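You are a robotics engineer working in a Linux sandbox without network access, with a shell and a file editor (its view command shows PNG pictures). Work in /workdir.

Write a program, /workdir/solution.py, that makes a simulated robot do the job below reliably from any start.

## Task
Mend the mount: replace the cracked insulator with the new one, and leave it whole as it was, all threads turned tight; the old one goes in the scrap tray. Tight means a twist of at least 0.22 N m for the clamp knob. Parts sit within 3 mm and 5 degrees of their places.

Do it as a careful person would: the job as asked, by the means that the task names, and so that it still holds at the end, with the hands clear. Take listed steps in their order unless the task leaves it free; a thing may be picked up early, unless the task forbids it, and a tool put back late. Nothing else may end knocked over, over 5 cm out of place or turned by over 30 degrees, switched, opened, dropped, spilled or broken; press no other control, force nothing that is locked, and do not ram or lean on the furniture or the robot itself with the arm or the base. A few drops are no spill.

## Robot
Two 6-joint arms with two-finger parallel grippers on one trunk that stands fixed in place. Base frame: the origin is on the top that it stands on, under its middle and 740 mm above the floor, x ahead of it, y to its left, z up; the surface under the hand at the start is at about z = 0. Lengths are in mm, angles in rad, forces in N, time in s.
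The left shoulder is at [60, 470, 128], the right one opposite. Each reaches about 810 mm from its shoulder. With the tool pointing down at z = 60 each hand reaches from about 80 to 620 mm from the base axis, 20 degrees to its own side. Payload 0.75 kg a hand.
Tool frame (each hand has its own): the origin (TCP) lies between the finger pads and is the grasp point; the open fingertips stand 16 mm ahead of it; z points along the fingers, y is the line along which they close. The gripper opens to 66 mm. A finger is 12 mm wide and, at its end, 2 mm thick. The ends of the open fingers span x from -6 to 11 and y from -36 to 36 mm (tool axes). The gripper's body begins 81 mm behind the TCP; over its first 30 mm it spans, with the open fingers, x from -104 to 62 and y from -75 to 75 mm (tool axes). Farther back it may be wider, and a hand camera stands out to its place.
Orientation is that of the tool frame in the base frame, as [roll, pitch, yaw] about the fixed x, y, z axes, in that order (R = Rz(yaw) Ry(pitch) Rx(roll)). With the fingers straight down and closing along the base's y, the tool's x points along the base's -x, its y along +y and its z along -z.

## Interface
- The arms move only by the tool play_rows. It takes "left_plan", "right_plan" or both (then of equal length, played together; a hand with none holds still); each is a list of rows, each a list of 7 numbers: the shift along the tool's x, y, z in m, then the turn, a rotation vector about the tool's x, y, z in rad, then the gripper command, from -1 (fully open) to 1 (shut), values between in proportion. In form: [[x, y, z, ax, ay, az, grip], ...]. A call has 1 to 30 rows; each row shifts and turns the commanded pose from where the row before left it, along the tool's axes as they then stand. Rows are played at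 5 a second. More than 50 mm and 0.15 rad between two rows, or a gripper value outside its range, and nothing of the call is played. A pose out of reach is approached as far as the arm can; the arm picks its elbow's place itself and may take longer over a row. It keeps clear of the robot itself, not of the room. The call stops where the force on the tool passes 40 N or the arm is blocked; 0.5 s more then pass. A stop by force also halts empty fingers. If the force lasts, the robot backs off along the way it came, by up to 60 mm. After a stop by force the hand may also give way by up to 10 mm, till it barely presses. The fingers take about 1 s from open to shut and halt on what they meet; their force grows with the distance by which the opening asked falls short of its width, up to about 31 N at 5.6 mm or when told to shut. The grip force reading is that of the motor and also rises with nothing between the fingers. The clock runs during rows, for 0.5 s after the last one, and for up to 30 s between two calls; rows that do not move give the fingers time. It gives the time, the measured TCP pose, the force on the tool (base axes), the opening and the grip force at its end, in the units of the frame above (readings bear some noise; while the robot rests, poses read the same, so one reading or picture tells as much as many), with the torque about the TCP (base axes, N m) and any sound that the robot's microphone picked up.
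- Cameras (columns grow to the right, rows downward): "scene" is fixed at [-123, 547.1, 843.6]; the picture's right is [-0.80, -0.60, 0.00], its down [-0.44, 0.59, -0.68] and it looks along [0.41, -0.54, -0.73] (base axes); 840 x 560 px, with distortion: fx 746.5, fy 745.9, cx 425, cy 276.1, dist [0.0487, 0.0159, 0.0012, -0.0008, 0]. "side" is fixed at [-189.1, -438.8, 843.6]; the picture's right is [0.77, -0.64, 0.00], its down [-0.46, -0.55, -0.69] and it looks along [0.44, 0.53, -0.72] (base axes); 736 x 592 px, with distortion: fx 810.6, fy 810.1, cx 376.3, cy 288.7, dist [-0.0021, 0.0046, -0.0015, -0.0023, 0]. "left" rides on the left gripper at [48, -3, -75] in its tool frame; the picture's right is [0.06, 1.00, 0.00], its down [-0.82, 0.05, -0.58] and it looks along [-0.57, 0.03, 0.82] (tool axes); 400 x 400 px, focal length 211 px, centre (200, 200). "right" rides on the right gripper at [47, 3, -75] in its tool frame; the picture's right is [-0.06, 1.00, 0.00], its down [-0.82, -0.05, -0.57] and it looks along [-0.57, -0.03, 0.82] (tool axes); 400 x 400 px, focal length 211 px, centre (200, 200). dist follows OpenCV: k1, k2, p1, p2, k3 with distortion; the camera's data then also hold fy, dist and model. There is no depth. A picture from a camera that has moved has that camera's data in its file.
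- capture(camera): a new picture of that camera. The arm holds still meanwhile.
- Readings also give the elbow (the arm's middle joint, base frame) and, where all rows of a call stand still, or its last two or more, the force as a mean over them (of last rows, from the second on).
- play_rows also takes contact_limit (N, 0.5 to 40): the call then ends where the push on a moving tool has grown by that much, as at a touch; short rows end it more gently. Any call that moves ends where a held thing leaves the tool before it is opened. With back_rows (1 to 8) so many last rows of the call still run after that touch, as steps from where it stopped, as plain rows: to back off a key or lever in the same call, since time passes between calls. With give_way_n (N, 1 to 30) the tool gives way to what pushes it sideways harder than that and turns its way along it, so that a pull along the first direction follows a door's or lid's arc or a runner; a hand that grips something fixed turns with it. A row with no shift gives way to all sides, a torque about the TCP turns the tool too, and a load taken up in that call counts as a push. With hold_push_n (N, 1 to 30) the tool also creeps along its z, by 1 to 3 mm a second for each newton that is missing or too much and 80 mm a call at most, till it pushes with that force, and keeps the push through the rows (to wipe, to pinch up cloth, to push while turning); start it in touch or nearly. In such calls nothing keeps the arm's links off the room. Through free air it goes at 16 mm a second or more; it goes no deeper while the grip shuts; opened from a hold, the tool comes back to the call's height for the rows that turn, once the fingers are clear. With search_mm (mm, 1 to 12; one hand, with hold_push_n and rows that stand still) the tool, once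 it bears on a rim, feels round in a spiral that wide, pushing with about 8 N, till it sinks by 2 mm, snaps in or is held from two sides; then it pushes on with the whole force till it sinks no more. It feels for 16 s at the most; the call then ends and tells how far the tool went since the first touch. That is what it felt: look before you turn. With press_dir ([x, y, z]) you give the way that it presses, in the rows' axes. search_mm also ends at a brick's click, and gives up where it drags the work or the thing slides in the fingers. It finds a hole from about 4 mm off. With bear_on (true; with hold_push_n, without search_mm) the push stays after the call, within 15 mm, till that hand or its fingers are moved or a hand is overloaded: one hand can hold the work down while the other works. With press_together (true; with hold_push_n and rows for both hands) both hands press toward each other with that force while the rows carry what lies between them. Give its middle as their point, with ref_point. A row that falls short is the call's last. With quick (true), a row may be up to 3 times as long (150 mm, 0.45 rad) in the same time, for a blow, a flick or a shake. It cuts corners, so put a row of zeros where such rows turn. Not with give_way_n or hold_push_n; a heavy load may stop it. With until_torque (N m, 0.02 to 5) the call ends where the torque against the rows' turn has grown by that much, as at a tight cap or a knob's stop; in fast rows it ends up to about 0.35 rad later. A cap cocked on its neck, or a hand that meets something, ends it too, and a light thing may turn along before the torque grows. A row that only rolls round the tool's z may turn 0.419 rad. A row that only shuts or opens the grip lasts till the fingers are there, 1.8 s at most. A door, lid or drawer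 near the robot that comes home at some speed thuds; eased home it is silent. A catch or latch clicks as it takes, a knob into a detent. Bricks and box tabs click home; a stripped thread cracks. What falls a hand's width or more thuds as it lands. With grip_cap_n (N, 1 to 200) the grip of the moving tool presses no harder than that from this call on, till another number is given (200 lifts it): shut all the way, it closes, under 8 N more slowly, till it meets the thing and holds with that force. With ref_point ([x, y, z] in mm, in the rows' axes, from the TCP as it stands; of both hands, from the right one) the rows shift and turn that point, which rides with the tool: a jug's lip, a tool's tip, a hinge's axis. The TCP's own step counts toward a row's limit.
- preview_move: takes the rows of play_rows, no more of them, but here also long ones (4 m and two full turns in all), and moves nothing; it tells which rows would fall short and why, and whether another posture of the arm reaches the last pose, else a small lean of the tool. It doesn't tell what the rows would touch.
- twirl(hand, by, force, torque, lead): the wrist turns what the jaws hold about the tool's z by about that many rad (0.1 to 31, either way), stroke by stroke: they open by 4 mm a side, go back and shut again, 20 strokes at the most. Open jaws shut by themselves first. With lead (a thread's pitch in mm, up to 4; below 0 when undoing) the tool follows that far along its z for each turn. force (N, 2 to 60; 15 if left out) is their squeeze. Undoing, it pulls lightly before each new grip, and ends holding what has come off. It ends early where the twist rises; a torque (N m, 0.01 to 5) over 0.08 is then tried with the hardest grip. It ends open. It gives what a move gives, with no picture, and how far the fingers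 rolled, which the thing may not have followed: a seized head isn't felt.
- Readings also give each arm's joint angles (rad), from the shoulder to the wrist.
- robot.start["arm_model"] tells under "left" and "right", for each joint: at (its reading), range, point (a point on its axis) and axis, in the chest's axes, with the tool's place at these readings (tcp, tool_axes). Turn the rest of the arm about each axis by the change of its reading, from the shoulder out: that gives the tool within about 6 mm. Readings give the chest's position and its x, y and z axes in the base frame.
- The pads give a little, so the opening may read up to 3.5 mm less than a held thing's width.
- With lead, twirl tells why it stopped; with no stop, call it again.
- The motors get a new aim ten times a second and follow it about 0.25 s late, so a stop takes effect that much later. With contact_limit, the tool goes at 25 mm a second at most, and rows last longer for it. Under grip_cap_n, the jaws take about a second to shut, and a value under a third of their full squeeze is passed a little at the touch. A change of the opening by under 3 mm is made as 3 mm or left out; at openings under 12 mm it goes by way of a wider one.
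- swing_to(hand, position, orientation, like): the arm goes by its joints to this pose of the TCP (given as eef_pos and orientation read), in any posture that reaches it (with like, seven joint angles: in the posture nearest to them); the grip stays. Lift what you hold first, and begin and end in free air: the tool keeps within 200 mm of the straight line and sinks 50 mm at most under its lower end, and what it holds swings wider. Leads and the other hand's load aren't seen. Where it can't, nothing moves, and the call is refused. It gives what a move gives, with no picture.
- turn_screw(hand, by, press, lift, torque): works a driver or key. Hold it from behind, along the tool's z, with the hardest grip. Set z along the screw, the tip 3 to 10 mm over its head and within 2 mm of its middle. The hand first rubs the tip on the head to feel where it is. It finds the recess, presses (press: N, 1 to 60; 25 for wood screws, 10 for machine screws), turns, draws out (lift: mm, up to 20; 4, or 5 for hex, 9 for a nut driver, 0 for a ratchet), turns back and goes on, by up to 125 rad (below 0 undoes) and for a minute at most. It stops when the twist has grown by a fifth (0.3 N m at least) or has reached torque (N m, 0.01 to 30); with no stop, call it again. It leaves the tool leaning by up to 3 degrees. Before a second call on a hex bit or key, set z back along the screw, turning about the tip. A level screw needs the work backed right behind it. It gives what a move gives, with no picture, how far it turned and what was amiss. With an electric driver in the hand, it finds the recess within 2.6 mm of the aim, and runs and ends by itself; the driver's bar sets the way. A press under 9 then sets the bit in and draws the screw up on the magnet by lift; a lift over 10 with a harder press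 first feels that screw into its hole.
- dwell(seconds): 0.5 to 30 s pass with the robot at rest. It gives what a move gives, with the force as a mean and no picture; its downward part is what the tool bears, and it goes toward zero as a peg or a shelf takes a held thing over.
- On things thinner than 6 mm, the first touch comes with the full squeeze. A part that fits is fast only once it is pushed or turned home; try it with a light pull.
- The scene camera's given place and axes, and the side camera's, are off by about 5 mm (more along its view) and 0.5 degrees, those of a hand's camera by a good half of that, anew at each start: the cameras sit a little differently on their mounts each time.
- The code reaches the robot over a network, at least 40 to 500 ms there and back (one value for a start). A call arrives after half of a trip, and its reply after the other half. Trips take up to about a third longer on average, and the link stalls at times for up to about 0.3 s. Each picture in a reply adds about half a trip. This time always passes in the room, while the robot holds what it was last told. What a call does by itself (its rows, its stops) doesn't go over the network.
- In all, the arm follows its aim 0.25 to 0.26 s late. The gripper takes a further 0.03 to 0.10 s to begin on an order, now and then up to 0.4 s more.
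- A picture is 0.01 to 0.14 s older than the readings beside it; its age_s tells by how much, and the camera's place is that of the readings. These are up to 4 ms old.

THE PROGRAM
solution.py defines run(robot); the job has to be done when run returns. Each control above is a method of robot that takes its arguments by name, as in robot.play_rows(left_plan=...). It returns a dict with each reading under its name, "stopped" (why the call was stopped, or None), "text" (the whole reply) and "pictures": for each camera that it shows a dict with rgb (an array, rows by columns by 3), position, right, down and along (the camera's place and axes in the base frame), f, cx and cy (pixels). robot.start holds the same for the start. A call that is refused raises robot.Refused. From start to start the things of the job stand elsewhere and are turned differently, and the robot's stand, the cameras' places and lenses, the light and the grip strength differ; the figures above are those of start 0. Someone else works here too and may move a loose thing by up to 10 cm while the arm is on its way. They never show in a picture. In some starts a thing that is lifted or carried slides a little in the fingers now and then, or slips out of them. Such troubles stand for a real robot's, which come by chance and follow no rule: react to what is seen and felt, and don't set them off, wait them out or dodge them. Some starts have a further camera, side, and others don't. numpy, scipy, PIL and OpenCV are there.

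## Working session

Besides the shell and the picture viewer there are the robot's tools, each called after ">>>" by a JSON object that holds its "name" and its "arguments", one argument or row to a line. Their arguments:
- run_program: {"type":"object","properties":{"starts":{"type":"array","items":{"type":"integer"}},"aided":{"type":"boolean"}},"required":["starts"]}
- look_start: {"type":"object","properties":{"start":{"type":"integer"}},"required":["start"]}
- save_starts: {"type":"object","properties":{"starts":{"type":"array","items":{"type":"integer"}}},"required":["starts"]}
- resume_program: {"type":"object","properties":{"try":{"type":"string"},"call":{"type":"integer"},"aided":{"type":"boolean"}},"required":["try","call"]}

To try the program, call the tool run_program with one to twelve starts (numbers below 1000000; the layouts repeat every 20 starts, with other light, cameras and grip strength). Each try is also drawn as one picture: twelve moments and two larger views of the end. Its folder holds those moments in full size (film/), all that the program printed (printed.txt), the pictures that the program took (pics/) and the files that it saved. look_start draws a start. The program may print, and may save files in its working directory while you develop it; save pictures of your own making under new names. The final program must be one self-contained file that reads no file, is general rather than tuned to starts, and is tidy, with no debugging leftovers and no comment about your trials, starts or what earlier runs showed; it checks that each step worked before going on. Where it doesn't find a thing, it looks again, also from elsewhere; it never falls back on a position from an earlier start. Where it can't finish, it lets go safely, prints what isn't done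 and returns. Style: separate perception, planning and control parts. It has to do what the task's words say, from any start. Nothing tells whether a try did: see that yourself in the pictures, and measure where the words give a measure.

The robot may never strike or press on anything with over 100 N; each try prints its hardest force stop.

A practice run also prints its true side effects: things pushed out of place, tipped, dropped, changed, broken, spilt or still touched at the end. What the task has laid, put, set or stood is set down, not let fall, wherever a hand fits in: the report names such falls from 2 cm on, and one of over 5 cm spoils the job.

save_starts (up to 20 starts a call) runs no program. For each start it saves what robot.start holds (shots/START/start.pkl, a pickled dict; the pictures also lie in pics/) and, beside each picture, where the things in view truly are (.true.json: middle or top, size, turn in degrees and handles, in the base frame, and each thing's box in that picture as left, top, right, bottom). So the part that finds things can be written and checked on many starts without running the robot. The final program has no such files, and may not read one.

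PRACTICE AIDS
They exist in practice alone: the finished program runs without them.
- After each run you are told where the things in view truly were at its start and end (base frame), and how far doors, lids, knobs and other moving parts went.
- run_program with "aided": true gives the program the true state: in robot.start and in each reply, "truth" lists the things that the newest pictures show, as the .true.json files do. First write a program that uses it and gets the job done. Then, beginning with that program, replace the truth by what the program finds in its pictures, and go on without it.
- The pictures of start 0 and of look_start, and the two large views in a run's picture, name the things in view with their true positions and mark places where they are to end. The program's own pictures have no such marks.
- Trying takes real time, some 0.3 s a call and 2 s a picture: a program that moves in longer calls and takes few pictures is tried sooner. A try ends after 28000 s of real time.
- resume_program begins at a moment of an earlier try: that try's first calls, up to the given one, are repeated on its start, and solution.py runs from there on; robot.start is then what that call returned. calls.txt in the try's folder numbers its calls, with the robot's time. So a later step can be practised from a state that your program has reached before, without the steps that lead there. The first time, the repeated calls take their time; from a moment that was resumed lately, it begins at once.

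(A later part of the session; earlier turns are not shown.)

View /workdir/v/m.png

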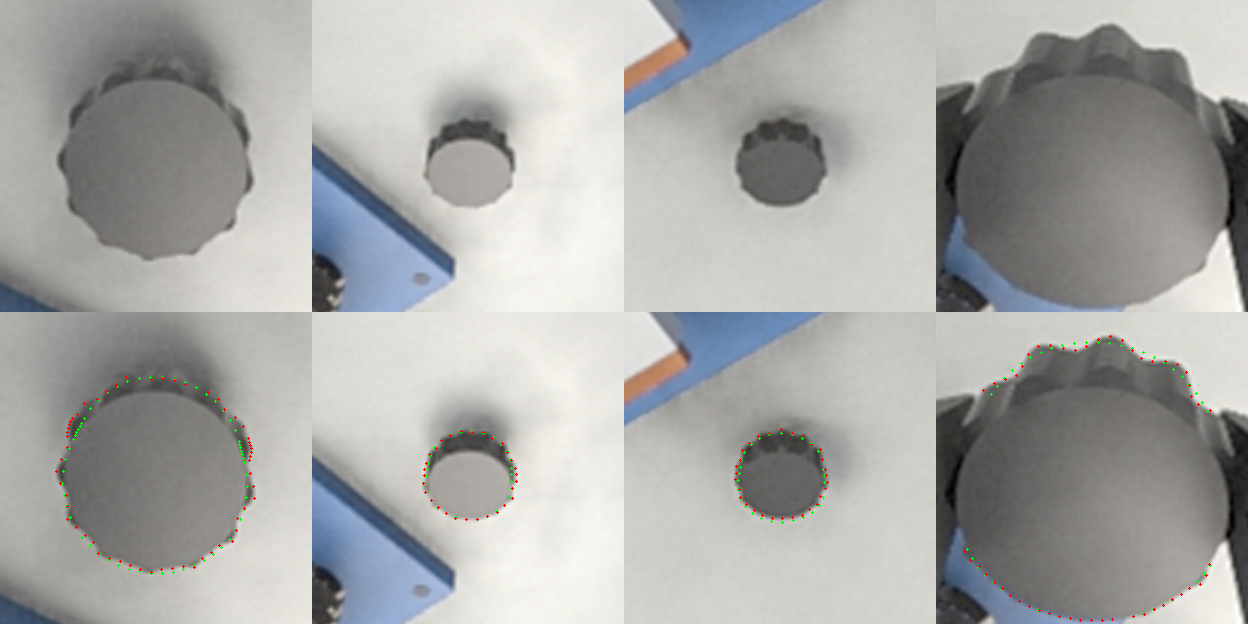

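```bash
cd /workdir; wc -l src/*; cat src/0_head.py src/1_shapes.py
```

```text
   218 src/0_head.py
   247 src/1_shapes.py
   385 src/2_perception.py
   257 src/3_observer.py
   286 src/4_planning.py
   207 src/5_control.py
   635 src/6_job.py
  2235 total
"""Replace the cracked insulator of the electrode mount.

The mount is a plate with two studs. Each stud bears an insulator, both pass
through the feed bar and the holder, and a knob clamps each of them.

Parts of this file: geometry, shapes, perception, planning, control, the job.
Lengths are in mm and angles in rad. Poses are 4 x 4 matrices in the base frame.
"""
import re
from collections import namedtuple
from contextlib import contextmanager
from functools import lru_cache, partial

import cv2
import numpy as np
from scipy import ndimage
from scipy.optimize import least_squares
from scipy.spatial.transform import Rotation


# =============================================================================
# Geometry
# =============================================================================

def rotation(vector):
    return cv2.Rodrigues(np.asarray(vector, float))[0]


def rotation_vector(matrix):
    return Rotation.from_matrix(matrix).as_rotvec()


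def squared_up(axes):
    """The rotation whose columns are nearest to these three axes."""
    u, _, v = np.linalg.svd(np.array(axes, float).T)
    return u @ v


def frame(axes, origin):
    pose = np.eye(4)
    pose[:3, :3], pose[:3, 3] = axes, origin
    return pose


def shift(x, y, z):
    return frame(np.eye(3), (x, y, z))


def turn(x, y, z):
    return frame(rotation((x, y, z)), (0, 0, 0))


def upright(x, y, z, yaw=0.0):
    return frame(rotation((0, 0, yaw)), (x, y, z))


def inverse(pose):
    return frame(pose[:3, :3].T, -pose[:3, :3].T @ pose[:3, 3])


def carry(pose, points):
    return np.asarray(points, float) @ pose[:3, :3].T + pose[:3, 3]


def from_twist(twist):
    return frame(rotation(twist[3:]), twist[:3])


def to_twist(pose):
    return np.r_[pose[:3, 3], rotation_vector(pose[:3, :3])]


def nudged(pose, twist):
    """The pose shifted and turned about its own origin, along the base axes."""
    return frame(rotation(twist[3:]) @ pose[:3, :3], pose[:3, 3] + twist[:3])


def between(start, end, share):
    """The pose at that share of the straight way from start to end."""
    return start @ from_twist(share * to_twist(inverse(start) @ end))


def yaw_of(pose):
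    return np.arctan2(pose[1, 0], pose[0, 0])


def lean_of(pose):
    return np.arccos(np.clip(pose[2, 2], -1, 1))


def wrapped(angle, period=2 * np.pi):
    return (angle + period / 2) % period - period / 2


def heading(angle):
    return np.array([np.cos(angle), np.sin(angle), 0.0])


def apart(first, second):
    """Level distance between two poses."""
    return np.linalg.norm(first[:2, 3] - second[:2, 3])


def distance_to_ways(point, start, ends):
    """Level distance of a point from each straight way between a start and these ends."""
    offset, ways = (point - start)[:2], (ends - start)[:, :2]
    shares = np.clip(ways @ offset / ((ways ** 2).sum(1) + 1e-9), 0, 1)
    return np.linalg.norm(offset - shares[:, None] * ways, axis=1)


def unit(vectors):
    return vectors / (np.linalg.norm(vectors, axis=-1, keepdims=True) + 1e-12)


def spread(*deviations):
    """A covariance matrix with these standard deviations."""
    return np.diag(np.square(np.hstack(deviations).astype(float)))


def in_own_axes(covariance, pose):
    """The covariance of a pose's shift and turn, restated from the axes that it is given in to its own."""
    axes = np.kron(np.eye(2), pose[:3, :3].T)
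    return axes @ covariance @ axes.T


FINGERS_DOWN = turn(0, np.pi, 0)


def hand_down(x, y, z, yaw):
    return upright(x, y, z, yaw) @ FINGERS_DOWN


def tilt_of(hand):
    """How far the fingers are from pointing straight down."""
    return np.pi - lean_of(hand)


def hand_yaw(pose):
    """The yaw of a hand whose fingers close along a level line, however it is pitched."""
    return np.arctan2(-pose[0, 1], pose[1, 1])


def raised(pose, by):
    return shift(0, 0, by) @ pose


def at_height(pose, z):
    return raised(pose, z - pose[2, 3])


class Chain:
    """The joints of one arm, as the robot's own model has them."""

    REACH, NEAREST, MOST_SPIN = 585.0, 145.0, 2.85

    def __init__(self, model, chest):
        moving = [number for number, (low, high) in enumerate(model["range"]) if high > low]
        self.rest = np.array(model["at"])[moving]
        self.pivots = np.array(model["point"])[moving] + chest
        self.axes = unit(np.array(model["axis"])[moving])
        self.tool = frame(squared_up(model["tool_axes"]), np.array(model["tcp"]) + chest)
        self.shoulder = self.pivots[1]
        self.hand_length = np.linalg.norm(self.tool[:3, 3] - self.pivots[4])

    def forward(self, joints):
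        """The tool's pose, and how it moves with each joint."""
        pose, axes, pivots = np.eye(4), [], []
        for axis, pivot, angle in zip(self.axes, self.pivots, joints - self.rest):
            axes.append(pose[:3, :3] @ axis)
            pivots.append(carry(pose, pivot))
            turned = rotation(axis * angle)
            pose = pose @ frame(turned, pivot - turned @ pivot)
        pose = pose @ self.tool
        return pose, np.c_[np.cross(axes, pose[:3, 3] - pivots), axes].T

    def solve(self, goal):
        """The joint angles for a pose, with the elbow up and the wrist not flipped."""
        joints = self.rest.copy()
        joints[0] = self.bearing(goal[:3, 3]) * np.sign(self.axes[0, 2])
        joints[5] = -self.spin(goal[:3, 3], hand_yaw(goal)) * np.sign(self.axes[5] @ self.tool[:3, 2])
        for _ in range(40):
            pose, slopes = self.forward(joints)
            miss = np.r_[goal[:3, 3] - pose[:3, 3], rotation_vector(goal[:3, :3] @ pose[:3, :3].T)]
            step = np.linalg.lstsq(slopes, miss, rcond=None)[0]
            joints += step / max(1, abs(step).max() / 0.3)
            if abs(step).max() < 1e-4:
                break
        return joints

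    def bearing(self, points):
        return np.arctan2(points[..., 1] - self.shoulder[1], points[..., 0] - self.shoulder[0])

    def spin(self, points, yaw):
        """How far the last joint has to roll for a hand at these points to have this yaw."""
        return wrapped(yaw - self.bearing(points))

    def slack(self, points, fingers=(0, 0, -1)):
        """How far within the arm's reach these places of the TCP are; below 0 they are out of it."""
        wrist = points - self.hand_length * np.asarray(fingers) - self.shoulder
        return np.minimum(self.REACH - np.linalg.norm(wrist, axis=-1),
                          np.linalg.norm(wrist[..., :2], axis=-1) - self.NEAREST)

    def lifted(self, pose, z):
        """The pose raised to this height, or as near to it as the arm reaches."""
        wrist = pose[:3, 3] - self.hand_length * pose[:3, 2] - self.shoulder
        headroom = np.sqrt(max(0, self.REACH ** 2 - wrist[:2] @ wrist[:2])) - wrist[2]
        return raised(pose, max(0, min(z - pose[2, 3], headroom)))

    def can_take(self, pose):
        """Whether the hand gets to this pose, with the wrist neither at a stop nor nearly straight."""
        if self.slack(pose[:3, 3], pose[:3, 2]) < 0:
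            return False
        if tilt_of(pose) < 0.1:
            return abs(self.spin(pose[:3, 3], hand_yaw(pose))) < self.MOST_SPIN
        twist, bend, spin = self.solve(pose)[3:]
        return abs(twist) < 1.2 and 0.5 < bend < 2.0 and abs(spin) < self.MOST_SPIN


# =============================================================================
# Shapes: what the things look like, each with its origin under its middle
# =============================================================================

# Colour of each stuff beside the bench: red over green, green over blue, brightness.
TINTS = {
    "bench": (0.0, 0.0, 0.0), "blue": (-0.10, -0.22, -0.09), "label": (0.0, 0.0, 0.04),
    "bolt": (-0.02, -0.07, -0.18), "brass": (0.0, 0.10, -0.04), "copper": (0.22, 0.11, -0.05),
    "red": (0.35, 0.0, -0.15), "black": (0.0, 0.0, -0.22), "metal": (0.0, 0.0, 0.02),
    "yellow": (0.10, 0.32, -0.02), "shade": (0.0, 0.0, -0.28), "glaze": (0.0, 0.0, 0.0), "lip": (0.0, 0.0, -0.02),
}
STUFFS = list(TINTS)
GLAZE = STUFFS.index("glaze")     # mirrors the lamps, so it may have any tint
COPPER = STUFFS.index("copper")   # turns nearly white where a lamp shines back
TINT_TABLE = np.array(list(TINTS.values()))
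GLARE_TABLE = np.array(list({**TINTS, "copper": (0.04, 0.07, 0.06)}.values()))


def circle_span(origin, rays, centre, radius, taper=0.0):
    """Where rays enter and leave an upright, endless cylinder or cone with this radius at their origin's height."""
    offset, growth = origin[:2] - centre, taper * rays[:, 2]
    a = (rays[:, :2] ** 2).sum(1) - growth ** 2 + 1e-12
    b = rays[:, :2] @ offset - radius * growth
    square = b * b - a * (offset @ offset - radius ** 2)
    root = np.sqrt(np.maximum(square, 0))
    enter, leave = np.where(square > 0, (-b - root) / a, np.inf), (-b + root) / a
    return np.where((a < 0) & (growth < 0), -np.inf, enter), np.where((a < 0) & (growth > 0), np.inf, leave)


def slab_span(origin, rays, low, high):
    """Where rays enter and leave the space between two values of one coordinate."""
    rays = np.where(abs(rays) < 1e-9, 1e-9, rays)
    first, second = (low - origin) / rays, (high - origin) / rays
    return np.minimum(first, second), np.maximum(first, second)


def ring(centre, radius, z, step):
    count = max(10, int(2 * np.pi * radius / step))
    angles = np.arange(count) * 2 * np.pi / count
    cos, sin, zero = np.cos(angles), np.sin(angles), np.zeros(count)
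    return np.c_[centre[0] + radius * cos, centre[1] + radius * sin, zero + z], np.c_[-sin, cos, zero]


def line(start, end, step):
    start, end = np.asarray(start, float), np.asarray(end, float)
    count = max(1, int(np.linalg.norm(end - start) / step))
    shares = (np.arange(count)[:, None] + 0.5) / count
    return start + shares * (end - start), np.tile(unit(end - start), (count, 1))


def sheet(x_span, y_span, z, step=9.0):
    """Points that cover a rectangle."""
    xs, ys = (np.linspace(low, high, 2 + int((high - low) / step)) for low, high in (x_span, y_span))
    return np.array([(x, y, z) for x in xs for y in ys])


class Prism:
    """An upright solid with holes through it. Only a crisp one has edges to measure."""

    def __init__(self, stuff, low, high, at=(0, 0), holes=(), crisp=True, ends=None):
        self.stuff, self.ends, self.low, self.high = STUFFS.index(stuff), STUFFS.index(ends or stuff), low, high
        self.at, self.holes, self.crisp = np.array(at, float), holes, crisp

    def hit(self, origin, rays):
        """How far along each ray it is met, and the stuff seen there."""
        side_in, side_out = self.span(origin, rays)
        cap_in, cap_out = slab_span(origin[2], rays[:, 2], self.low, self.high)
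        enter, leave = np.maximum(side_in, cap_in), np.minimum(side_out, cap_out)
        depth = np.where((enter < leave) & (enter > 0), enter, np.inf)
        stuff = np.where(cap_in > side_in, self.ends, self.stuff)
        for centre in self.holes:
            hole_in, hole_out = circle_span(origin, rays, np.array(centre), HOLE_RADIUS)
            inside = (hole_in < depth) & (depth < hole_out)
            depth = np.where(inside, np.where(hole_out < leave, hole_out, np.inf), depth)
            stuff[inside] = STUFFS.index("shade")
        return depth, stuff

    def edges(self, eye, step):
        """Points and tangents of the lines that may show as edges from the eye."""
        face = self.high if eye[2] > self.high else self.low
        rims = [ring(centre, HOLE_RADIUS, face, step / 2) for centre in self.holes]
        return rims + self.outline(eye, step)

    def skin(self):
        """Points on its faces, but for those round its holes."""
        levels = np.linspace(self.low, self.high, 2 + int((self.high - self.low) / 15))
        points = np.vstack([self.section(z) for z in levels])
        for centre in self.holes:
            points = points[np.linalg.norm(points[:, :2] - centre, axis=1) > 2 * HOLE_RADIUS]
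        return points


class Block(Prism):
    def __init__(self, stuff, size, low, high, **more):
        super().__init__(stuff, low, high, **more)
        self.half = np.array(size) / 2

    def span(self, origin, rays):
        enter, leave = slab_span(origin[:2], rays[:, :2], self.at - self.half, self.at + self.half)
        return enter.max(1), leave.min(1)

    def section(self, z):
        return sheet(*np.c_[self.at - self.half, self.at + self.half], z)

    def outline(self, eye, step):
        corners = self.at + self.half * np.array([(-1, -1), (1, -1), (1, 1), (-1, 1)])
        levels = (self.low, self.high) if self.high - self.low > 1 else (self.high,)
        lines = [line((*corners[k - 1], z), (*corners[k], z), step) for k in range(4) for z in levels]
        return lines + [line((*corner, self.low), (*corner, self.high), step) for corner in corners]


class Post(Prism):
    """A cylinder, or a cone whose radius grows by taper with the height."""

    def __init__(self, stuff, radius, low, high, taper=0.0, **more):
        super().__init__(stuff, low, high, **more)
        self.radius, self.taper = radius, taper

    def radius_at(self, z):
        return self.radius + self.taper * (z - self.low)

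    def span(self, origin, rays):
        return circle_span(origin, rays, self.at, self.radius_at(origin[2]), self.taper)

    def section(self, z):
        return ring(self.at, self.radius_at(z), z, 5)[0]

    def outline(self, eye, step):
        levels = (self.low, self.high) if self.high - self.low > 1 else (self.high,)
        lines = [ring(self.at, self.radius_at(z), z, min(step, self.radius / 3)) for z in levels]
        offset = eye[:2] - self.at
        if np.linalg.norm(offset) > abs(self.radius_at(eye[2])) and len(levels) > 1:
            for side in (-1, 1):
                way = heading(np.arctan2(offset[1], offset[0])
                              + side * np.arccos(self.radius_at(eye[2]) / np.linalg.norm(offset)))
                lines.append(line(*(np.r_[self.at, z] + self.radius_at(z) * way for z in levels), step))
        return lines


class Shape:
    """A thing's solids and its size: across (x), along (y) and upward (z).

    Rests are the angles about x at which it may lie. Grip_z is the height of the TCP when it is held upright,
    and holds are the places along it at which it hangs in the fingers without turning.
    """

    def __init__(self, solids, size, rests=(0,), grip_z=None, holds=(0,), is_round=False):
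        self.solids, self.size, self.rests, self.is_round = solids, np.array(size), rests, is_round
        self.grip_z, self.holds = grip_z, holds
        self.middle = np.array([0, 0, size[2] / 2])
        self.skin = np.unique(np.vstack([solid.skin() for solid in solids]).round(2), axis=0)
        self.radius = np.linalg.norm(self.skin - self.middle, axis=1).max() + 1

    def grounded(self, pose):
        """The pose shifted till its middle is over the origin and its lowest point at z = 0."""
        return shift(*-carry(pose, self.middle)[:2], -carry(pose, self.skin)[:, 2].min()) @ pose


HOLE_RADIUS = 5.9
RIB, GROOVE = 20.5, 14.6   # radii of an insulator
STUD_PLACES = (-55.0, 55.0)
BAR_HOLES = [(0, y) for y in STUD_PLACES]
PLATE_TOP, BAR_SEAT, HOLDER_SEAT, KNOB_SEAT, STUD_TOP = 15.0, 60.0, 68.0, 82.0, 90.5
TRAY_FLOOR = 4.0
UPRIGHT, ON_HUB, ON_SIDE, UPSIDE_DOWN = 0.0, 0.91, np.pi / 2, np.pi


def insulator(stuff):
    levels, radii = np.linspace(0, 45, 9), np.resize((RIB, GROOVE), 9)
    tapers = np.diff(radii) / np.diff(levels)
    cones = [Post(stuff, *sizes, holes=[(0, 0)], ends="glaze") for sizes in zip(radii, levels, levels[1:], tapers)]
    return Shape(cones, (41, 41, 45), (UPRIGHT, ON_SIDE), 43.0, is_round=True)


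PLATE = Shape(
    [Block("blue", (100, 220), 0, PLATE_TOP), Block("label", (13, 61), PLATE_TOP, 15.2, at=(-40, 0))]
    + [Post("bolt", 3.7, PLATE_TOP, 15.4, at=(x, y)) for x in (-38, 38) for y in (-98, 98)]
    + [Post("brass", 5.0, PLATE_TOP, STUD_TOP - 0.7, at=(0, y)) for y in STUD_PLACES],
    (100, 220, PLATE_TOP))
SOUND_INSULATOR, CRACKED_INSULATOR = insulator("red"), insulator("black")
BAR = Shape([Block("copper", (30, 170), 0, 8, holes=BAR_HOLES)], (30, 170, 8), (UPRIGHT,), 17.5, (0, -15, 15, -30, 30))
HOLDER = Shape(
    [Block("metal", (42, 150), 0, 14, holes=BAR_HOLES)]
    + [Block("lip", (5, 40), 14, 22, at=(x, 0), ends="metal") for x in (-18.5, 18.5)],
    (42, 150, 22), (UPRIGHT, ON_SIDE, UPSIDE_DOWN), 18.5, (0, -30, 30, -45, 45, -60, 60))
KNOB = Shape([Post("black", 17.7, 10, 24), Post("black", 10.0, 0, 10, crisp=False)],
             (36, 36, 24), (UPRIGHT, ON_HUB, ON_SIDE, UPSIDE_DOWN), 22.0, is_round=True)
TRAY = Shape(
    [Block("yellow", (117, 147), 0, TRAY_FLOOR)]
    + [Block("yellow", (5, 147), 0, 34.5, at=(x, 0)) for x in (-56, 56)]
    + [Block("yellow", (117, 5), 0, 34.5, at=(0, y)) for y in (-71, 71)],
    (120, 150, 35))


class Thing:
    """A thing on the bench, and where it is believed to be."""

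    def __init__(self, name, shape, pose=None):
        self.name, self.shape, self.pose = name, shape, np.eye(4) if pose is None else pose
        self.seat = None         # its pose on the mount, if it is a part of it
        self.mounted = False     # it is on the studs
        self.lost = False        # it is no longer at its pose
        self.last_grasp = None   # how a long part was held when it came off

    def at(self, pose):
        return Thing(self.name, self.shape, pose)

    def middle(self):
        return carry(self.pose, self.shape.middle)

    def skin(self):
        return carry(self.pose, self.shape.skin)

    def top(self):
        return self.skin()[:, 2].max()

    def bottom(self):
        return self.skin()[:, 2].min()


def first_hit(things, eye, rays):
    """For each ray: how far it gets, the stuff that it meets and the number of the thing (-1: none)."""
    depth, ways = np.full(len(rays), np.inf), unit(rays)
    stuff, owner = np.zeros(len(rays), int), np.full(len(rays), -1)
    for number, thing in enumerate(things):
        near = np.flatnonzero(np.linalg.norm(np.cross(ways, thing.middle() - eye), axis=1) < thing.shape.radius)
        local_eye, local_rays = carry(inverse(thing.pose), eye), rays[near] @ thing.pose[:3, :3]
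        for solid in thing.shape.solids if len(near) else []:
            met, seen = solid.hit(local_eye, local_rays)
            nearer = met < depth[near]
            depth[near[nearer]], stuff[near[nearer]], owner[near[nearer]] = met[nearer], seen[nearer], number
    return depth, stuff, owner


def heights_at(things, places):
    """How high these things stand at some level places that are near each other."""
    sky = np.r_[places[:, :2].mean(0), 1e6]
    depth = first_hit(things, sky, np.c_[places[:, :2], np.zeros(len(places))] - sky)[0]
    return (1 - np.minimum(depth, 1)) * sky[2]


def finger_outline(side, width):
    """Corners of a finger in the tool frame, as its camera sees it: back, tip, tip, root."""
    corners = np.array([(13.7, 14.9, -14), (7.4, 2.7, 16), (7.4, 0, 16), (-2.1, 0, 16), (-14.5, 2.9, -24)])
    return (corners + (0, width / 2, 0)) * (1, side, 1)
```

```bash
cd /workdir; cat src/2_perception.py
```

```text
# =============================================================================
# Perception
# =============================================================================

EDGE_NOISE = 0.8      # px; allows for errors that the points of one edge have in common
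GLARE = 0.012         # the brightness, in the terms of TINTS, from which a colour is washed out
EDGE_SPACING = 3.5    # px between the points that are measured
WIDE, NEAR, CLOSE = (12, 9, 6, 4, 2.5, 2), (7, 4.5, 3, 2), (4, 2.5, 2)   # px searched, pass by pass

Edges = namedtuple("Edges", "points pixels normals expected")
Fit = namedtuple("Fit", "pose twist information support count")
Sighting = namedtuple("Sighting", "pose score")


def nearest(image, pixels):
    column = np.clip(np.round(pixels[..., 0]), 0, image.shape[1] - 1).astype(int)
    row = np.clip(np.round(pixels[..., 1]), 0, image.shape[0] - 1).astype(int)
    return image[row, column]


def sample(image, pixels):
    pixels = pixels.astype(np.float32)
    return cv2.remap(image, pixels[..., 0], pixels[..., 1], cv2.INTER_LINEAR, borderMode=cv2.BORDER_REPLICATE)


class View:
    """A picture with its camera. Its pose starts as the one that was reported."""

    def __init__(self, picture):
        self.colour = cv2.GaussianBlur(picture["rgb"].astype(np.float32), (0, 0), 0.6)
        self.focal = np.array([picture["f"], picture.get("fy", picture["f"])])
        self.centre = np.array([picture["cx"], picture["cy"]]) - 0.5
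        self.distortion = picture.get("dist")
        self.pose = frame(squared_up([picture["right"], picture["down"], picture["along"]]), picture["position"])
        self.open = np.zeros(self.colour.shape[:2], np.uint8)
        self.open[3:-3, 3:-3] = 1
        self.tint = self._tints()
        self.shows_mount = self.shows_load = False

    def _tints(self):
        """The picture in the terms of TINTS, with the camera's colour cast taken out."""
        pixels = self.colour[::4, ::4].reshape(-1, 3)
        grey = pixels[(pixels.min(1) > 0.65 * pixels.max(1)) & (pixels.sum(1) > np.median(pixels.sum(1)))]
        white = np.median(grey, axis=0) if len(grey) > 50 else np.full(3, 150.0)
        red, green, blue = np.moveaxis(self.colour * (160 / white), -1, 0)
        total = red + green + blue + 30
        return np.dstack([(red - green) / total, (green - blue) / total, 0.2 * np.log(total / 510)]).astype(np.float32)

    @property
    def eye(self):
        return self.pose[:3, 3]

    def project(self, points, pose=None):
        local = carry(inverse(self.pose if pose is None else pose), points)
        depth = np.maximum(local[..., 2], 1e-3)
        x, y = np.clip(local[..., 0] / depth, -4, 4), np.clip(local[..., 1] / depth, -4, 4)
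        if self.distortion is not None:
            k1, k2, p1, p2, k3 = self.distortion
            r2 = np.minimum(x * x + y * y, 1.5)
            gain = 1 + k1 * r2 + k2 * r2 ** 2 + k3 * r2 ** 3
            x, y = (x * gain + 2 * p1 * x * y + p2 * (r2 + 2 * x * x),
                    y * gain + 2 * p2 * x * y + p1 * (r2 + 2 * y * y))
        return np.stack([x, y], -1) * self.focal + self.centre

    def shows(self, pixels):
        """Whether these pixels lie in the picture and clear of the fingers."""
        return nearest(self.open, pixels) > 0

    def hide_fingers(self, camera_on_hand, width):
        rows, columns = self.open.shape
        fingers = np.zeros_like(self.open)
        for side, border in ((-1, -50), (1, columns + 50)):
            back, *tip, root = self.project(finger_outline(side, width), camera_on_hand)
            bottom = tip[-1] + (root - tip[-1]) * (rows - tip[-1][1]) / (root[1] - tip[-1][1]) - (side * 25, 0)
            corners = [(border, back[1] - 12), back, *tip, root, bottom, (border, rows)]
            cv2.fillPoly(fingers, [np.round(corners).astype(np.int32)], 1)
        self.open[cv2.dilate(fingers, np.ones((7, 7), np.uint8)) > 0] = 0

    def sharpen(self, pixels, normals):
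        """Move edge points to where the colour is half way between its two sides."""
        steps = np.arange(-2.5, 2.51, 0.25)
        colours = sample(self.colour, pixels[:, None] + steps[:, None] * normals[:, None])
        after = colours[:, -2:].mean(1, keepdims=True)
        contrast = colours[:, :2].mean(1, keepdims=True) - after
        share = ((colours - after) * contrast).sum(-1) / ((contrast ** 2).sum(-1) + 1)
        share = np.clip(share, -0.1, 1.1)
        return pixels + ((share[:, 1:] + share[:, :-1]).sum(1) / 8 - 2.5)[:, None] * normals


def predict_edges(view, thing, others):
    """Points on the thing's edges that the view should show, with normals and the changes of tint across them."""
    local_eye = carry(inverse(thing.pose), view.eye)
    step = EDGE_SPACING * np.linalg.norm(thing.middle() - view.eye) / view.focal[0]
    lines = [edge for solid in thing.shape.solids if solid.crisp for edge in solid.edges(local_eye, step)]
    points, tangents = (np.vstack(part) for part in zip(*lines))
    rays = carry(thing.pose, points) - view.eye
    distance = np.linalg.norm(rays, axis=1)
    across = unit(np.cross(rays, tangents @ thing.pose[:3, :3].T)) * (distance / view.focal[0])[:, None]
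    probes = np.vstack([rays + offset * across for offset in (-2.5, -0.02, 0.02, 2.5)])
    depth, stuff, owner = (part.reshape(4, -1) for part in first_hit([thing, *others], view.eye, probes))
    in_front = (depth - 1) * distance
    pixels = view.project(view.eye + rays)
    normals = unit(view.project(view.eye + rays + across) - pixels)
    along = unit(view.project(view.eye + rays + 0.1 * tangents @ thing.pose[:3, :3].T) - pixels)
    normals = unit(normals - along * (normals * along).sum(1, keepdims=True))
    shown = ((stuff[1] != stuff[2]) & (stuff[0] == stuff[1]) & (stuff[2] == stuff[3])
             & (in_front[1:3] > -3).all(0) & ((owner == 0) | (in_front > -8)).all(0) & view.shows(pixels))
    changes = np.array([table[stuff[2]] - table[stuff[1]] for table in (TINT_TABLE, GLARE_TABLE)])
    changes *= (stuff[1:3] != GLAZE).all(0)[:, None]
    return points[shown], pixels[shown], normals[shown], changes[:, shown]


def edge_strength(difference, changes):
    """How much a difference of tints looks like one of the expected changes. If none is expected, any will do."""
    plain, glaring = ((difference * unit(change)).sum(-1) for change in changes)
    faint = np.linalg.norm(changes[0], axis=-1) < 0.05
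    return np.where(faint, np.linalg.norm(difference * (0.5, 0.5, 2), axis=-1), np.maximum(plain, glaring))


def measure_edges(view, thing, others, reach):
    """Look for each predicted edge point within reach pixels across its edge."""
    points, pixels, normals, changes = predict_edges(view, thing, others)
    if not len(points):
        return Edges(points, pixels, normals, 0)
    steps = np.arange(-reach - 1, reach + 1.01, 0.5)
    probes = pixels[:, None] + steps[:, None] * normals[:, None]
    tints = sample(view.tint, probes)
    strength = edge_strength(tints[:, 4:] - tints[:, :-4], changes[:, :, None]) * view.shows(probes[:, 2:-2])
    best = (strength * (1 - 0.4 * (steps[2:-2] / reach) ** 2)).argmax(1)
    every = np.arange(len(points))
    found = strength[every, best] > np.maximum(0.018, 0.12 * np.linalg.norm(changes, axis=2).min(0))
    pixels = view.sharpen(probes[every, best + 2], normals)
    return Edges(points[found], pixels[found], normals[found], len(points))


def fit_pose(views, thing, covariance, others=(), riders=(), reaches=NEAR, start=None):
    """Lay a thing's edges onto the pictures.

    The covariance tells how far the thing may be from its believed pose, in its own axes.
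    Others and riders only hide edges or lie behind them; riders move with the thing.
    """
    prior = np.linalg.inv(covariance)
    twist = np.zeros(6) if start is None else to_twist(inverse(thing.pose) @ start)
    nudges = np.diag([1e-2] * 3 + [1e-4] * 3)
    for reach in reaches:
        pose = thing.pose @ from_twist(twist)
        around = [*others, *(rider.at(pose @ inverse(thing.pose) @ rider.pose) for rider in riders)]
        found = [measure_edges(view, thing.at(pose), around, reach) for view in views]
        if sum(len(edges.points) for edges in found) < 6:
            return Fit(thing.pose, np.zeros(6), np.zeros((6, 6)), 0.0, 0)

        def misses(trial):
            moved = thing.pose @ from_twist(trial)
            return np.hstack([((view.project(carry(moved, edges.points)) - edges.pixels) * edges.normals).sum(1)
                              for view, edges in zip(views, found)])

        for _ in range(4):
            miss = misses(twist)
            slopes = np.array([(misses(twist + nudge) - miss) / nudge.sum() for nudge in nudges]).T
            weights = 1 / (1 + (miss / (0.3 * reach)) ** 2) / max(EDGE_NOISE, 0.3 * reach) ** 2
            information = slopes.T @ (slopes * weights[:, None])
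            twist = twist - np.linalg.solve(information + prior, slopes.T @ (weights * miss) + prior @ twist)
    count = int((abs(misses(twist)) < 1.5).sum())
    return Fit(thing.pose @ from_twist(twist), twist, information, count / sum(edges.expected for edges in found), count)


def find_camera_on_hand(view, reported, width):
    """Where the camera truly sits in the tool frame, from the outline of the open fingers.

    Gives the pose and its covariance, or None if the fingers do not stand out from what lies behind them.
    """
    points, tangents, insides = [], [], []
    for side in (-1, 1):
        back, outer, near, far, root = finger_outline(side, width)
        for start, end, first, last in ((outer, back, 0.1, 0.8), (near, far, 0.2, 0.8), (far, root, 0.08, 0.9)):
            points.append(start + np.linspace(first, last, 10)[:, None] * (end - start))
            tangents.append(np.tile(unit(end - start), (10, 1)))
            insides.append(np.tile((3, side * (width / 2 + 2), 0), (10, 1)))
    points, tangents, insides = np.vstack(points), np.vstack(tangents), np.vstack(insides)
    pixels = view.project(points, reported)
    normals = unit(view.project(points + tangents, reported) - pixels)[:, ::-1] * (1, -1)
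    normals *= np.sign(((pixels - view.project(insides, reported)) * normals).sum(1))[:, None]
    brightness = view.tint[..., 2].copy()
    shifts = np.mgrid[-22:23, -22:23].reshape(2, -1).T
    for finger in (slice(0, 30), slice(30, 60)):
        tried = pixels[finger] + shifts[:, None]
        rise = sample(brightness, tried + 2 * normals[finger]) - sample(brightness, tried - 2 * normals[finger])
        pixels[finger] += shifts[np.minimum(rise, 0.15).sum(1).argmax()]
    steps = np.arange(-6, 6.01, 0.5)
    profile = sample(brightness, pixels[:, None] + steps[:, None] * normals[:, None])
    pixels = view.sharpen(pixels + steps[2:-2][(profile[:, 4:] - profile[:, :-4]).argmax(1), None] * normals, normals)
    leeway = np.array([2.0, 2.0, 4.0, 0.005, 0.005, 0.005])

    def misses(scaled):
        found = view.project(points, reported @ from_twist(scaled * leeway))
        return np.r_[((found - pixels) * normals).sum(1) / EDGE_NOISE, scaled]

    result = least_squares(misses, np.zeros(6), loss="soft_l1")
    if (abs(result.fun[:60]) < 1).reshape(6, 10).mean(1).min() < 0.6:
        return None
    covariance = np.linalg.inv(result.jac.T @ result.jac) * np.outer(leeway, leeway)
    return reported @ from_twist(result.x * leeway), covariance


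def resembles(tints, stuff):
    """Whether each tint could be that of the stuff, in any light."""
    expected = TINT_TABLE[stuff]
    full, chroma = np.linalg.norm(expected[..., :2], axis=-1), np.linalg.norm(tints[..., :2], axis=-1)
    along = (tints[..., :2] * unit(expected[..., :2])).sum(-1)
    washed_out = (along > 0.035) & (tints[..., 2] > GLARE)
    coloured = ((along > 0.3 * full) & (along > 0.85 * chroma)) | ((stuff == COPPER) & washed_out)
    dark = expected[..., 2] < -0.1
    grey = (chroma < np.where(dark, 0.15, 0.1)) & ((tints[..., 2] < -0.1) == dark)
    return np.where(full > 0.15, coloured, grey)


def count_colour(views, thing, others):
    """How many points of a thing have its colour, and how many are seen. Those that glare are left out."""
    grid = np.mgrid[-0.4:0.41:0.1, -0.4:0.41:0.1, 0.2:0.81:0.3].reshape(3, -1).T
    points, counts = carry(thing.pose, grid * thing.shape.size), np.zeros(2)
    for view in views:
        _, stuff, owner = first_hit([thing, *others], view.eye, points - view.eye)
        pixels = view.project(points)
        tints = nearest(view.tint, pixels)
        alike = resembles(tints, np.where(stuff == GLAZE, thing.shape.solids[0].stuff, stuff))
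        glaring = (stuff == GLAZE) | ((stuff == COPPER) & (tints[:, 2] > GLARE))
        seen = (owner == 0) & (alike | ~glaring) & view.shows(pixels)
        counts += (alike & seen).sum(), seen.sum()
    return counts


def search(view, thing, others, centre, radius, yaws, count=4):
    """The poses near a level place at which a thing's edges best match the picture, best first.

    The thing's pose tells how it rests and how high, with its middle over the origin.
    """
    spacing = max(2.0, 2.5 * np.linalg.norm(np.r_[centre, 0] - view.eye) / view.focal[0])
    offsets = sheet((-radius, radius), (-radius, radius), 0, spacing)
    places = np.r_[centre, 0] + offsets[np.linalg.norm(offsets, axis=1) <= radius]
    middles = places + thing.middle()
    pixels = view.project(middles)
    coloured = resembles(view.tint, thing.shape.solids[0].stuff) & (view.open > 0)
    gaps = nearest(cv2.distanceTransform((~coloured).astype(np.uint8), cv2.DIST_L2, 3), pixels)
    half_width = 0.5 * thing.shape.size[0] * view.focal[0] / np.linalg.norm(middles - view.eye, axis=1)
    taken = [np.linalg.norm(middles - other.middle(), axis=1) < 25 for other in others if other.shape.is_round]
    places = places[view.shows(pixels) & (gaps < half_width) & ~np.any(taken, axis=0)]
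    if not len(places):
        return []
    tint = cv2.GaussianBlur(view.tint, (0, 0), 1.0)
    patches = np.unique(np.round((places[:, :2] - centre) / 50), axis=0, return_inverse=True)[1].ravel()
    found = []
    for yaw in yaws:
        turned = turn(0, 0, yaw) @ thing.pose
        for patch in range(patches.max() + 1):
            here = places[patches == patch]
            trial = thing.at(shift(*here[np.linalg.norm(here - here.mean(0), axis=1).argmin()]) @ turned)
            points, _, normals, changes = predict_edges(view, trial, others)
            if len(points) < 12:
                continue
            some = np.linspace(0, len(points) - 1, min(len(points), 60)).astype(int)
            pixels = view.project(carry(turned, points[some]) + here[:, None])
            difference = sample(tint, pixels + 2 * normals[some]) - sample(tint, pixels - 2 * normals[some])
            full = np.maximum(0.04, 0.5 * np.linalg.norm(changes[0, some], axis=1))
            scores = (np.clip(edge_strength(difference, changes[:, some]) / full, -0.5, 1) * view.shows(pixels)).sum(1)
            found.append((scores.max() / (len(some) + 8), shift(*here[scores.argmax()]) @ turned))
    poses = []
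    for _, pose in sorted(found, key=lambda entry: -entry[0]):
        if len(poses) < count and all(apart(pose, other) > 15 for other in poses):
            poses.append(pose)
    return poses


def judge(views, thing, fit, others):
    """From 0 to 1, how surely the pictures show the thing at its fitted pose."""
    alike, seen = count_colour(views, thing.at(fit.pose), others)
    return fit.support * min(1, fit.count / 25) * min(1, 2 * (alike + 1) / (seen + 1))


def triangulate(first, second):
    """Points of the room that two pictures of a hand camera both show as corners."""
    greys = [view.colour.mean(2) for view in (first, second)]
    inner = cv2.erode(first.open, np.ones((11, 11), np.uint8))
    corners = cv2.goodFeaturesToTrack(greys[0], 500, 0.01, 6, mask=inner)
    if corners is None:
        return np.zeros((0, 3))
    patch = np.mgrid[-5:6, -5:6].reshape(2, -1).T
    depths = 1 / np.linspace(1 / 900, 1 / 120, 200)
    points = []
    for pixels in corners + patch:
        rays = np.c_[(pixels - first.centre) / first.focal, np.ones(len(patch))]
        tried = carry(first.pose, depths[:, None, None] * rays)
        seen = second.project(tried)
        own, other = sample(greys[0], pixels[None]), sample(greys[1], seen)
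        likeness = unit(other - other.mean(1, keepdims=True)) @ unit(own - own.mean())[0] * second.shows(seen).all(1)
        best = likeness.argmax()
        rivals = likeness[abs(np.arange(len(depths)) - best) > 8]
        if likeness[best] > max(0.85, rivals.max() + 0.1) and 0 < best < len(depths) - 1:
            points.append(tried[best].mean(0))
    points = np.reshape(points, (-1, 3))
    return points[(np.linalg.norm(points[:, None] - points, axis=-1) < 45).sum(1) >= 4]


def flattened(points):
    """The points, with those that lie about one upright or slanting sheet put right onto it."""
    terms, near = np.c_[points[:, 1:], np.ones(len(points))], np.ones(len(points), bool)
    for reach in (150, 60, 25, 12, 8):
        if near.sum() < 20:
            return points
        miss = points[:, 0] - terms @ np.linalg.lstsq(terms[near], points[near, 0], rcond=None)[0]
        near = abs(miss) < reach
    return points - np.outer(miss * (abs(miss) < 25), (1, 0, 0))


class HandEye:
    """Where a hand and its camera truly are for given joint readings.

    A Kalman filter learns the errors from pictures of the mount, which is fixed. They are: the arm's stand,
    the zeros of its joints, a sag that changes as it moves, and the camera's seat on the hand.
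    """

    STAND, ZEROS, SAG, CAMERA = (slice(start, start + 6) for start in (0, 6, 12, 18))
    SAG_SPREAD = spread([1.2] * 3, [0.005] * 3)
    PICTURE_SPREAD = spread([0.15] * 3, [0.0015] * 3)

    def __init__(self, chain, reported_camera):
        self.chain, self.reported_camera = chain, reported_camera
        self.errors = np.zeros(24)
        self.covariance = spread([8, 8, 1.5, 0.003, 0.003, 0.015], [0.012, 0.012, 0.017, 0.035, 0.035, 0.07],
                                 np.zeros(6), [2, 2, 4], [0.005] * 3)
        self.covariance[self.SAG, self.SAG] = self.SAG_SPREAD
        self.knows_fingers = self.knows_mount = False

    def _stand(self, errors):
        return shift(*self.chain.shoulder) @ from_twist(errors[self.STAND]) @ shift(*-self.chain.shoulder)

    def tool(self, joints, errors=None):
        errors = self.errors if errors is None else errors
        return nudged(self._stand(errors) @ self.chain.forward(joints + errors[self.ZEROS])[0], errors[self.SAG])

    def camera_on_hand(self, errors=None):
        return self.reported_camera @ from_twist((self.errors if errors is None else errors)[self.CAMERA])

    def camera(self, joints, errors=None):
        return self.tool(joints, errors) @ self.camera_on_hand(errors)

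    def joints_for(self, goal):
        unsagged = nudged(goal, -self.errors[self.SAG])
        return self.chain.solve(inverse(self._stand(self.errors)) @ unsagged) - self.errors[self.ZEROS]

    def moved(self, distance):
        kept = np.exp(-distance / 800)
        self.errors[self.SAG] *= kept
        self.covariance[self.SAG] *= kept
        self.covariance[:, self.SAG] *= kept
        self.covariance[self.SAG, self.SAG] += (1 - kept ** 2) * self.SAG_SPREAD

    def learn_fingers(self, view, width):
        found = find_camera_on_hand(view, self.reported_camera, width)
        if found:
            slopes = np.eye(24)[self.CAMERA]
            gain = self.covariance @ slopes.T @ np.linalg.inv(slopes @ self.covariance @ slopes.T + found[1])
            self.errors += gain @ (to_twist(inverse(self.reported_camera) @ found[0]) - slopes @ self.errors)
            self.covariance -= gain @ slopes @ self.covariance
            self.knows_fingers = True

    def _slopes(self, joints, pose):
        """How each error would seem to move a thing at this pose, in the thing's axes."""
        believed = inverse(pose) @ self.camera(joints)
        return np.array([to_twist(believed @ inverse(self.camera(joints, self.errors + nudge)) @ pose) / 1e-4
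                         for nudge in 1e-4 * np.eye(24)]).T

    def leeway(self, joints, pose):
        """The covariance of where a thing at this pose may seem to be."""
        slopes = self._slopes(joints, pose)
        return slopes @ self.covariance @ slopes.T + self.PICTURE_SPREAD

    def learn(self, joints, pose, fit):
        """Take in the fit of a fixed thing that was made with its leeway."""
        link, leeway = self.covariance @ self._slopes(joints, pose).T, self.leeway(joints, pose)
        self.errors += link @ np.linalg.solve(leeway, fit.twist)
        self.covariance -= link @ fit.information @ np.linalg.solve(np.eye(6) + leeway @ fit.information, link.T)
        self.covariance = (self.covariance + self.covariance.T) / 2
        self.knows_mount = True
```

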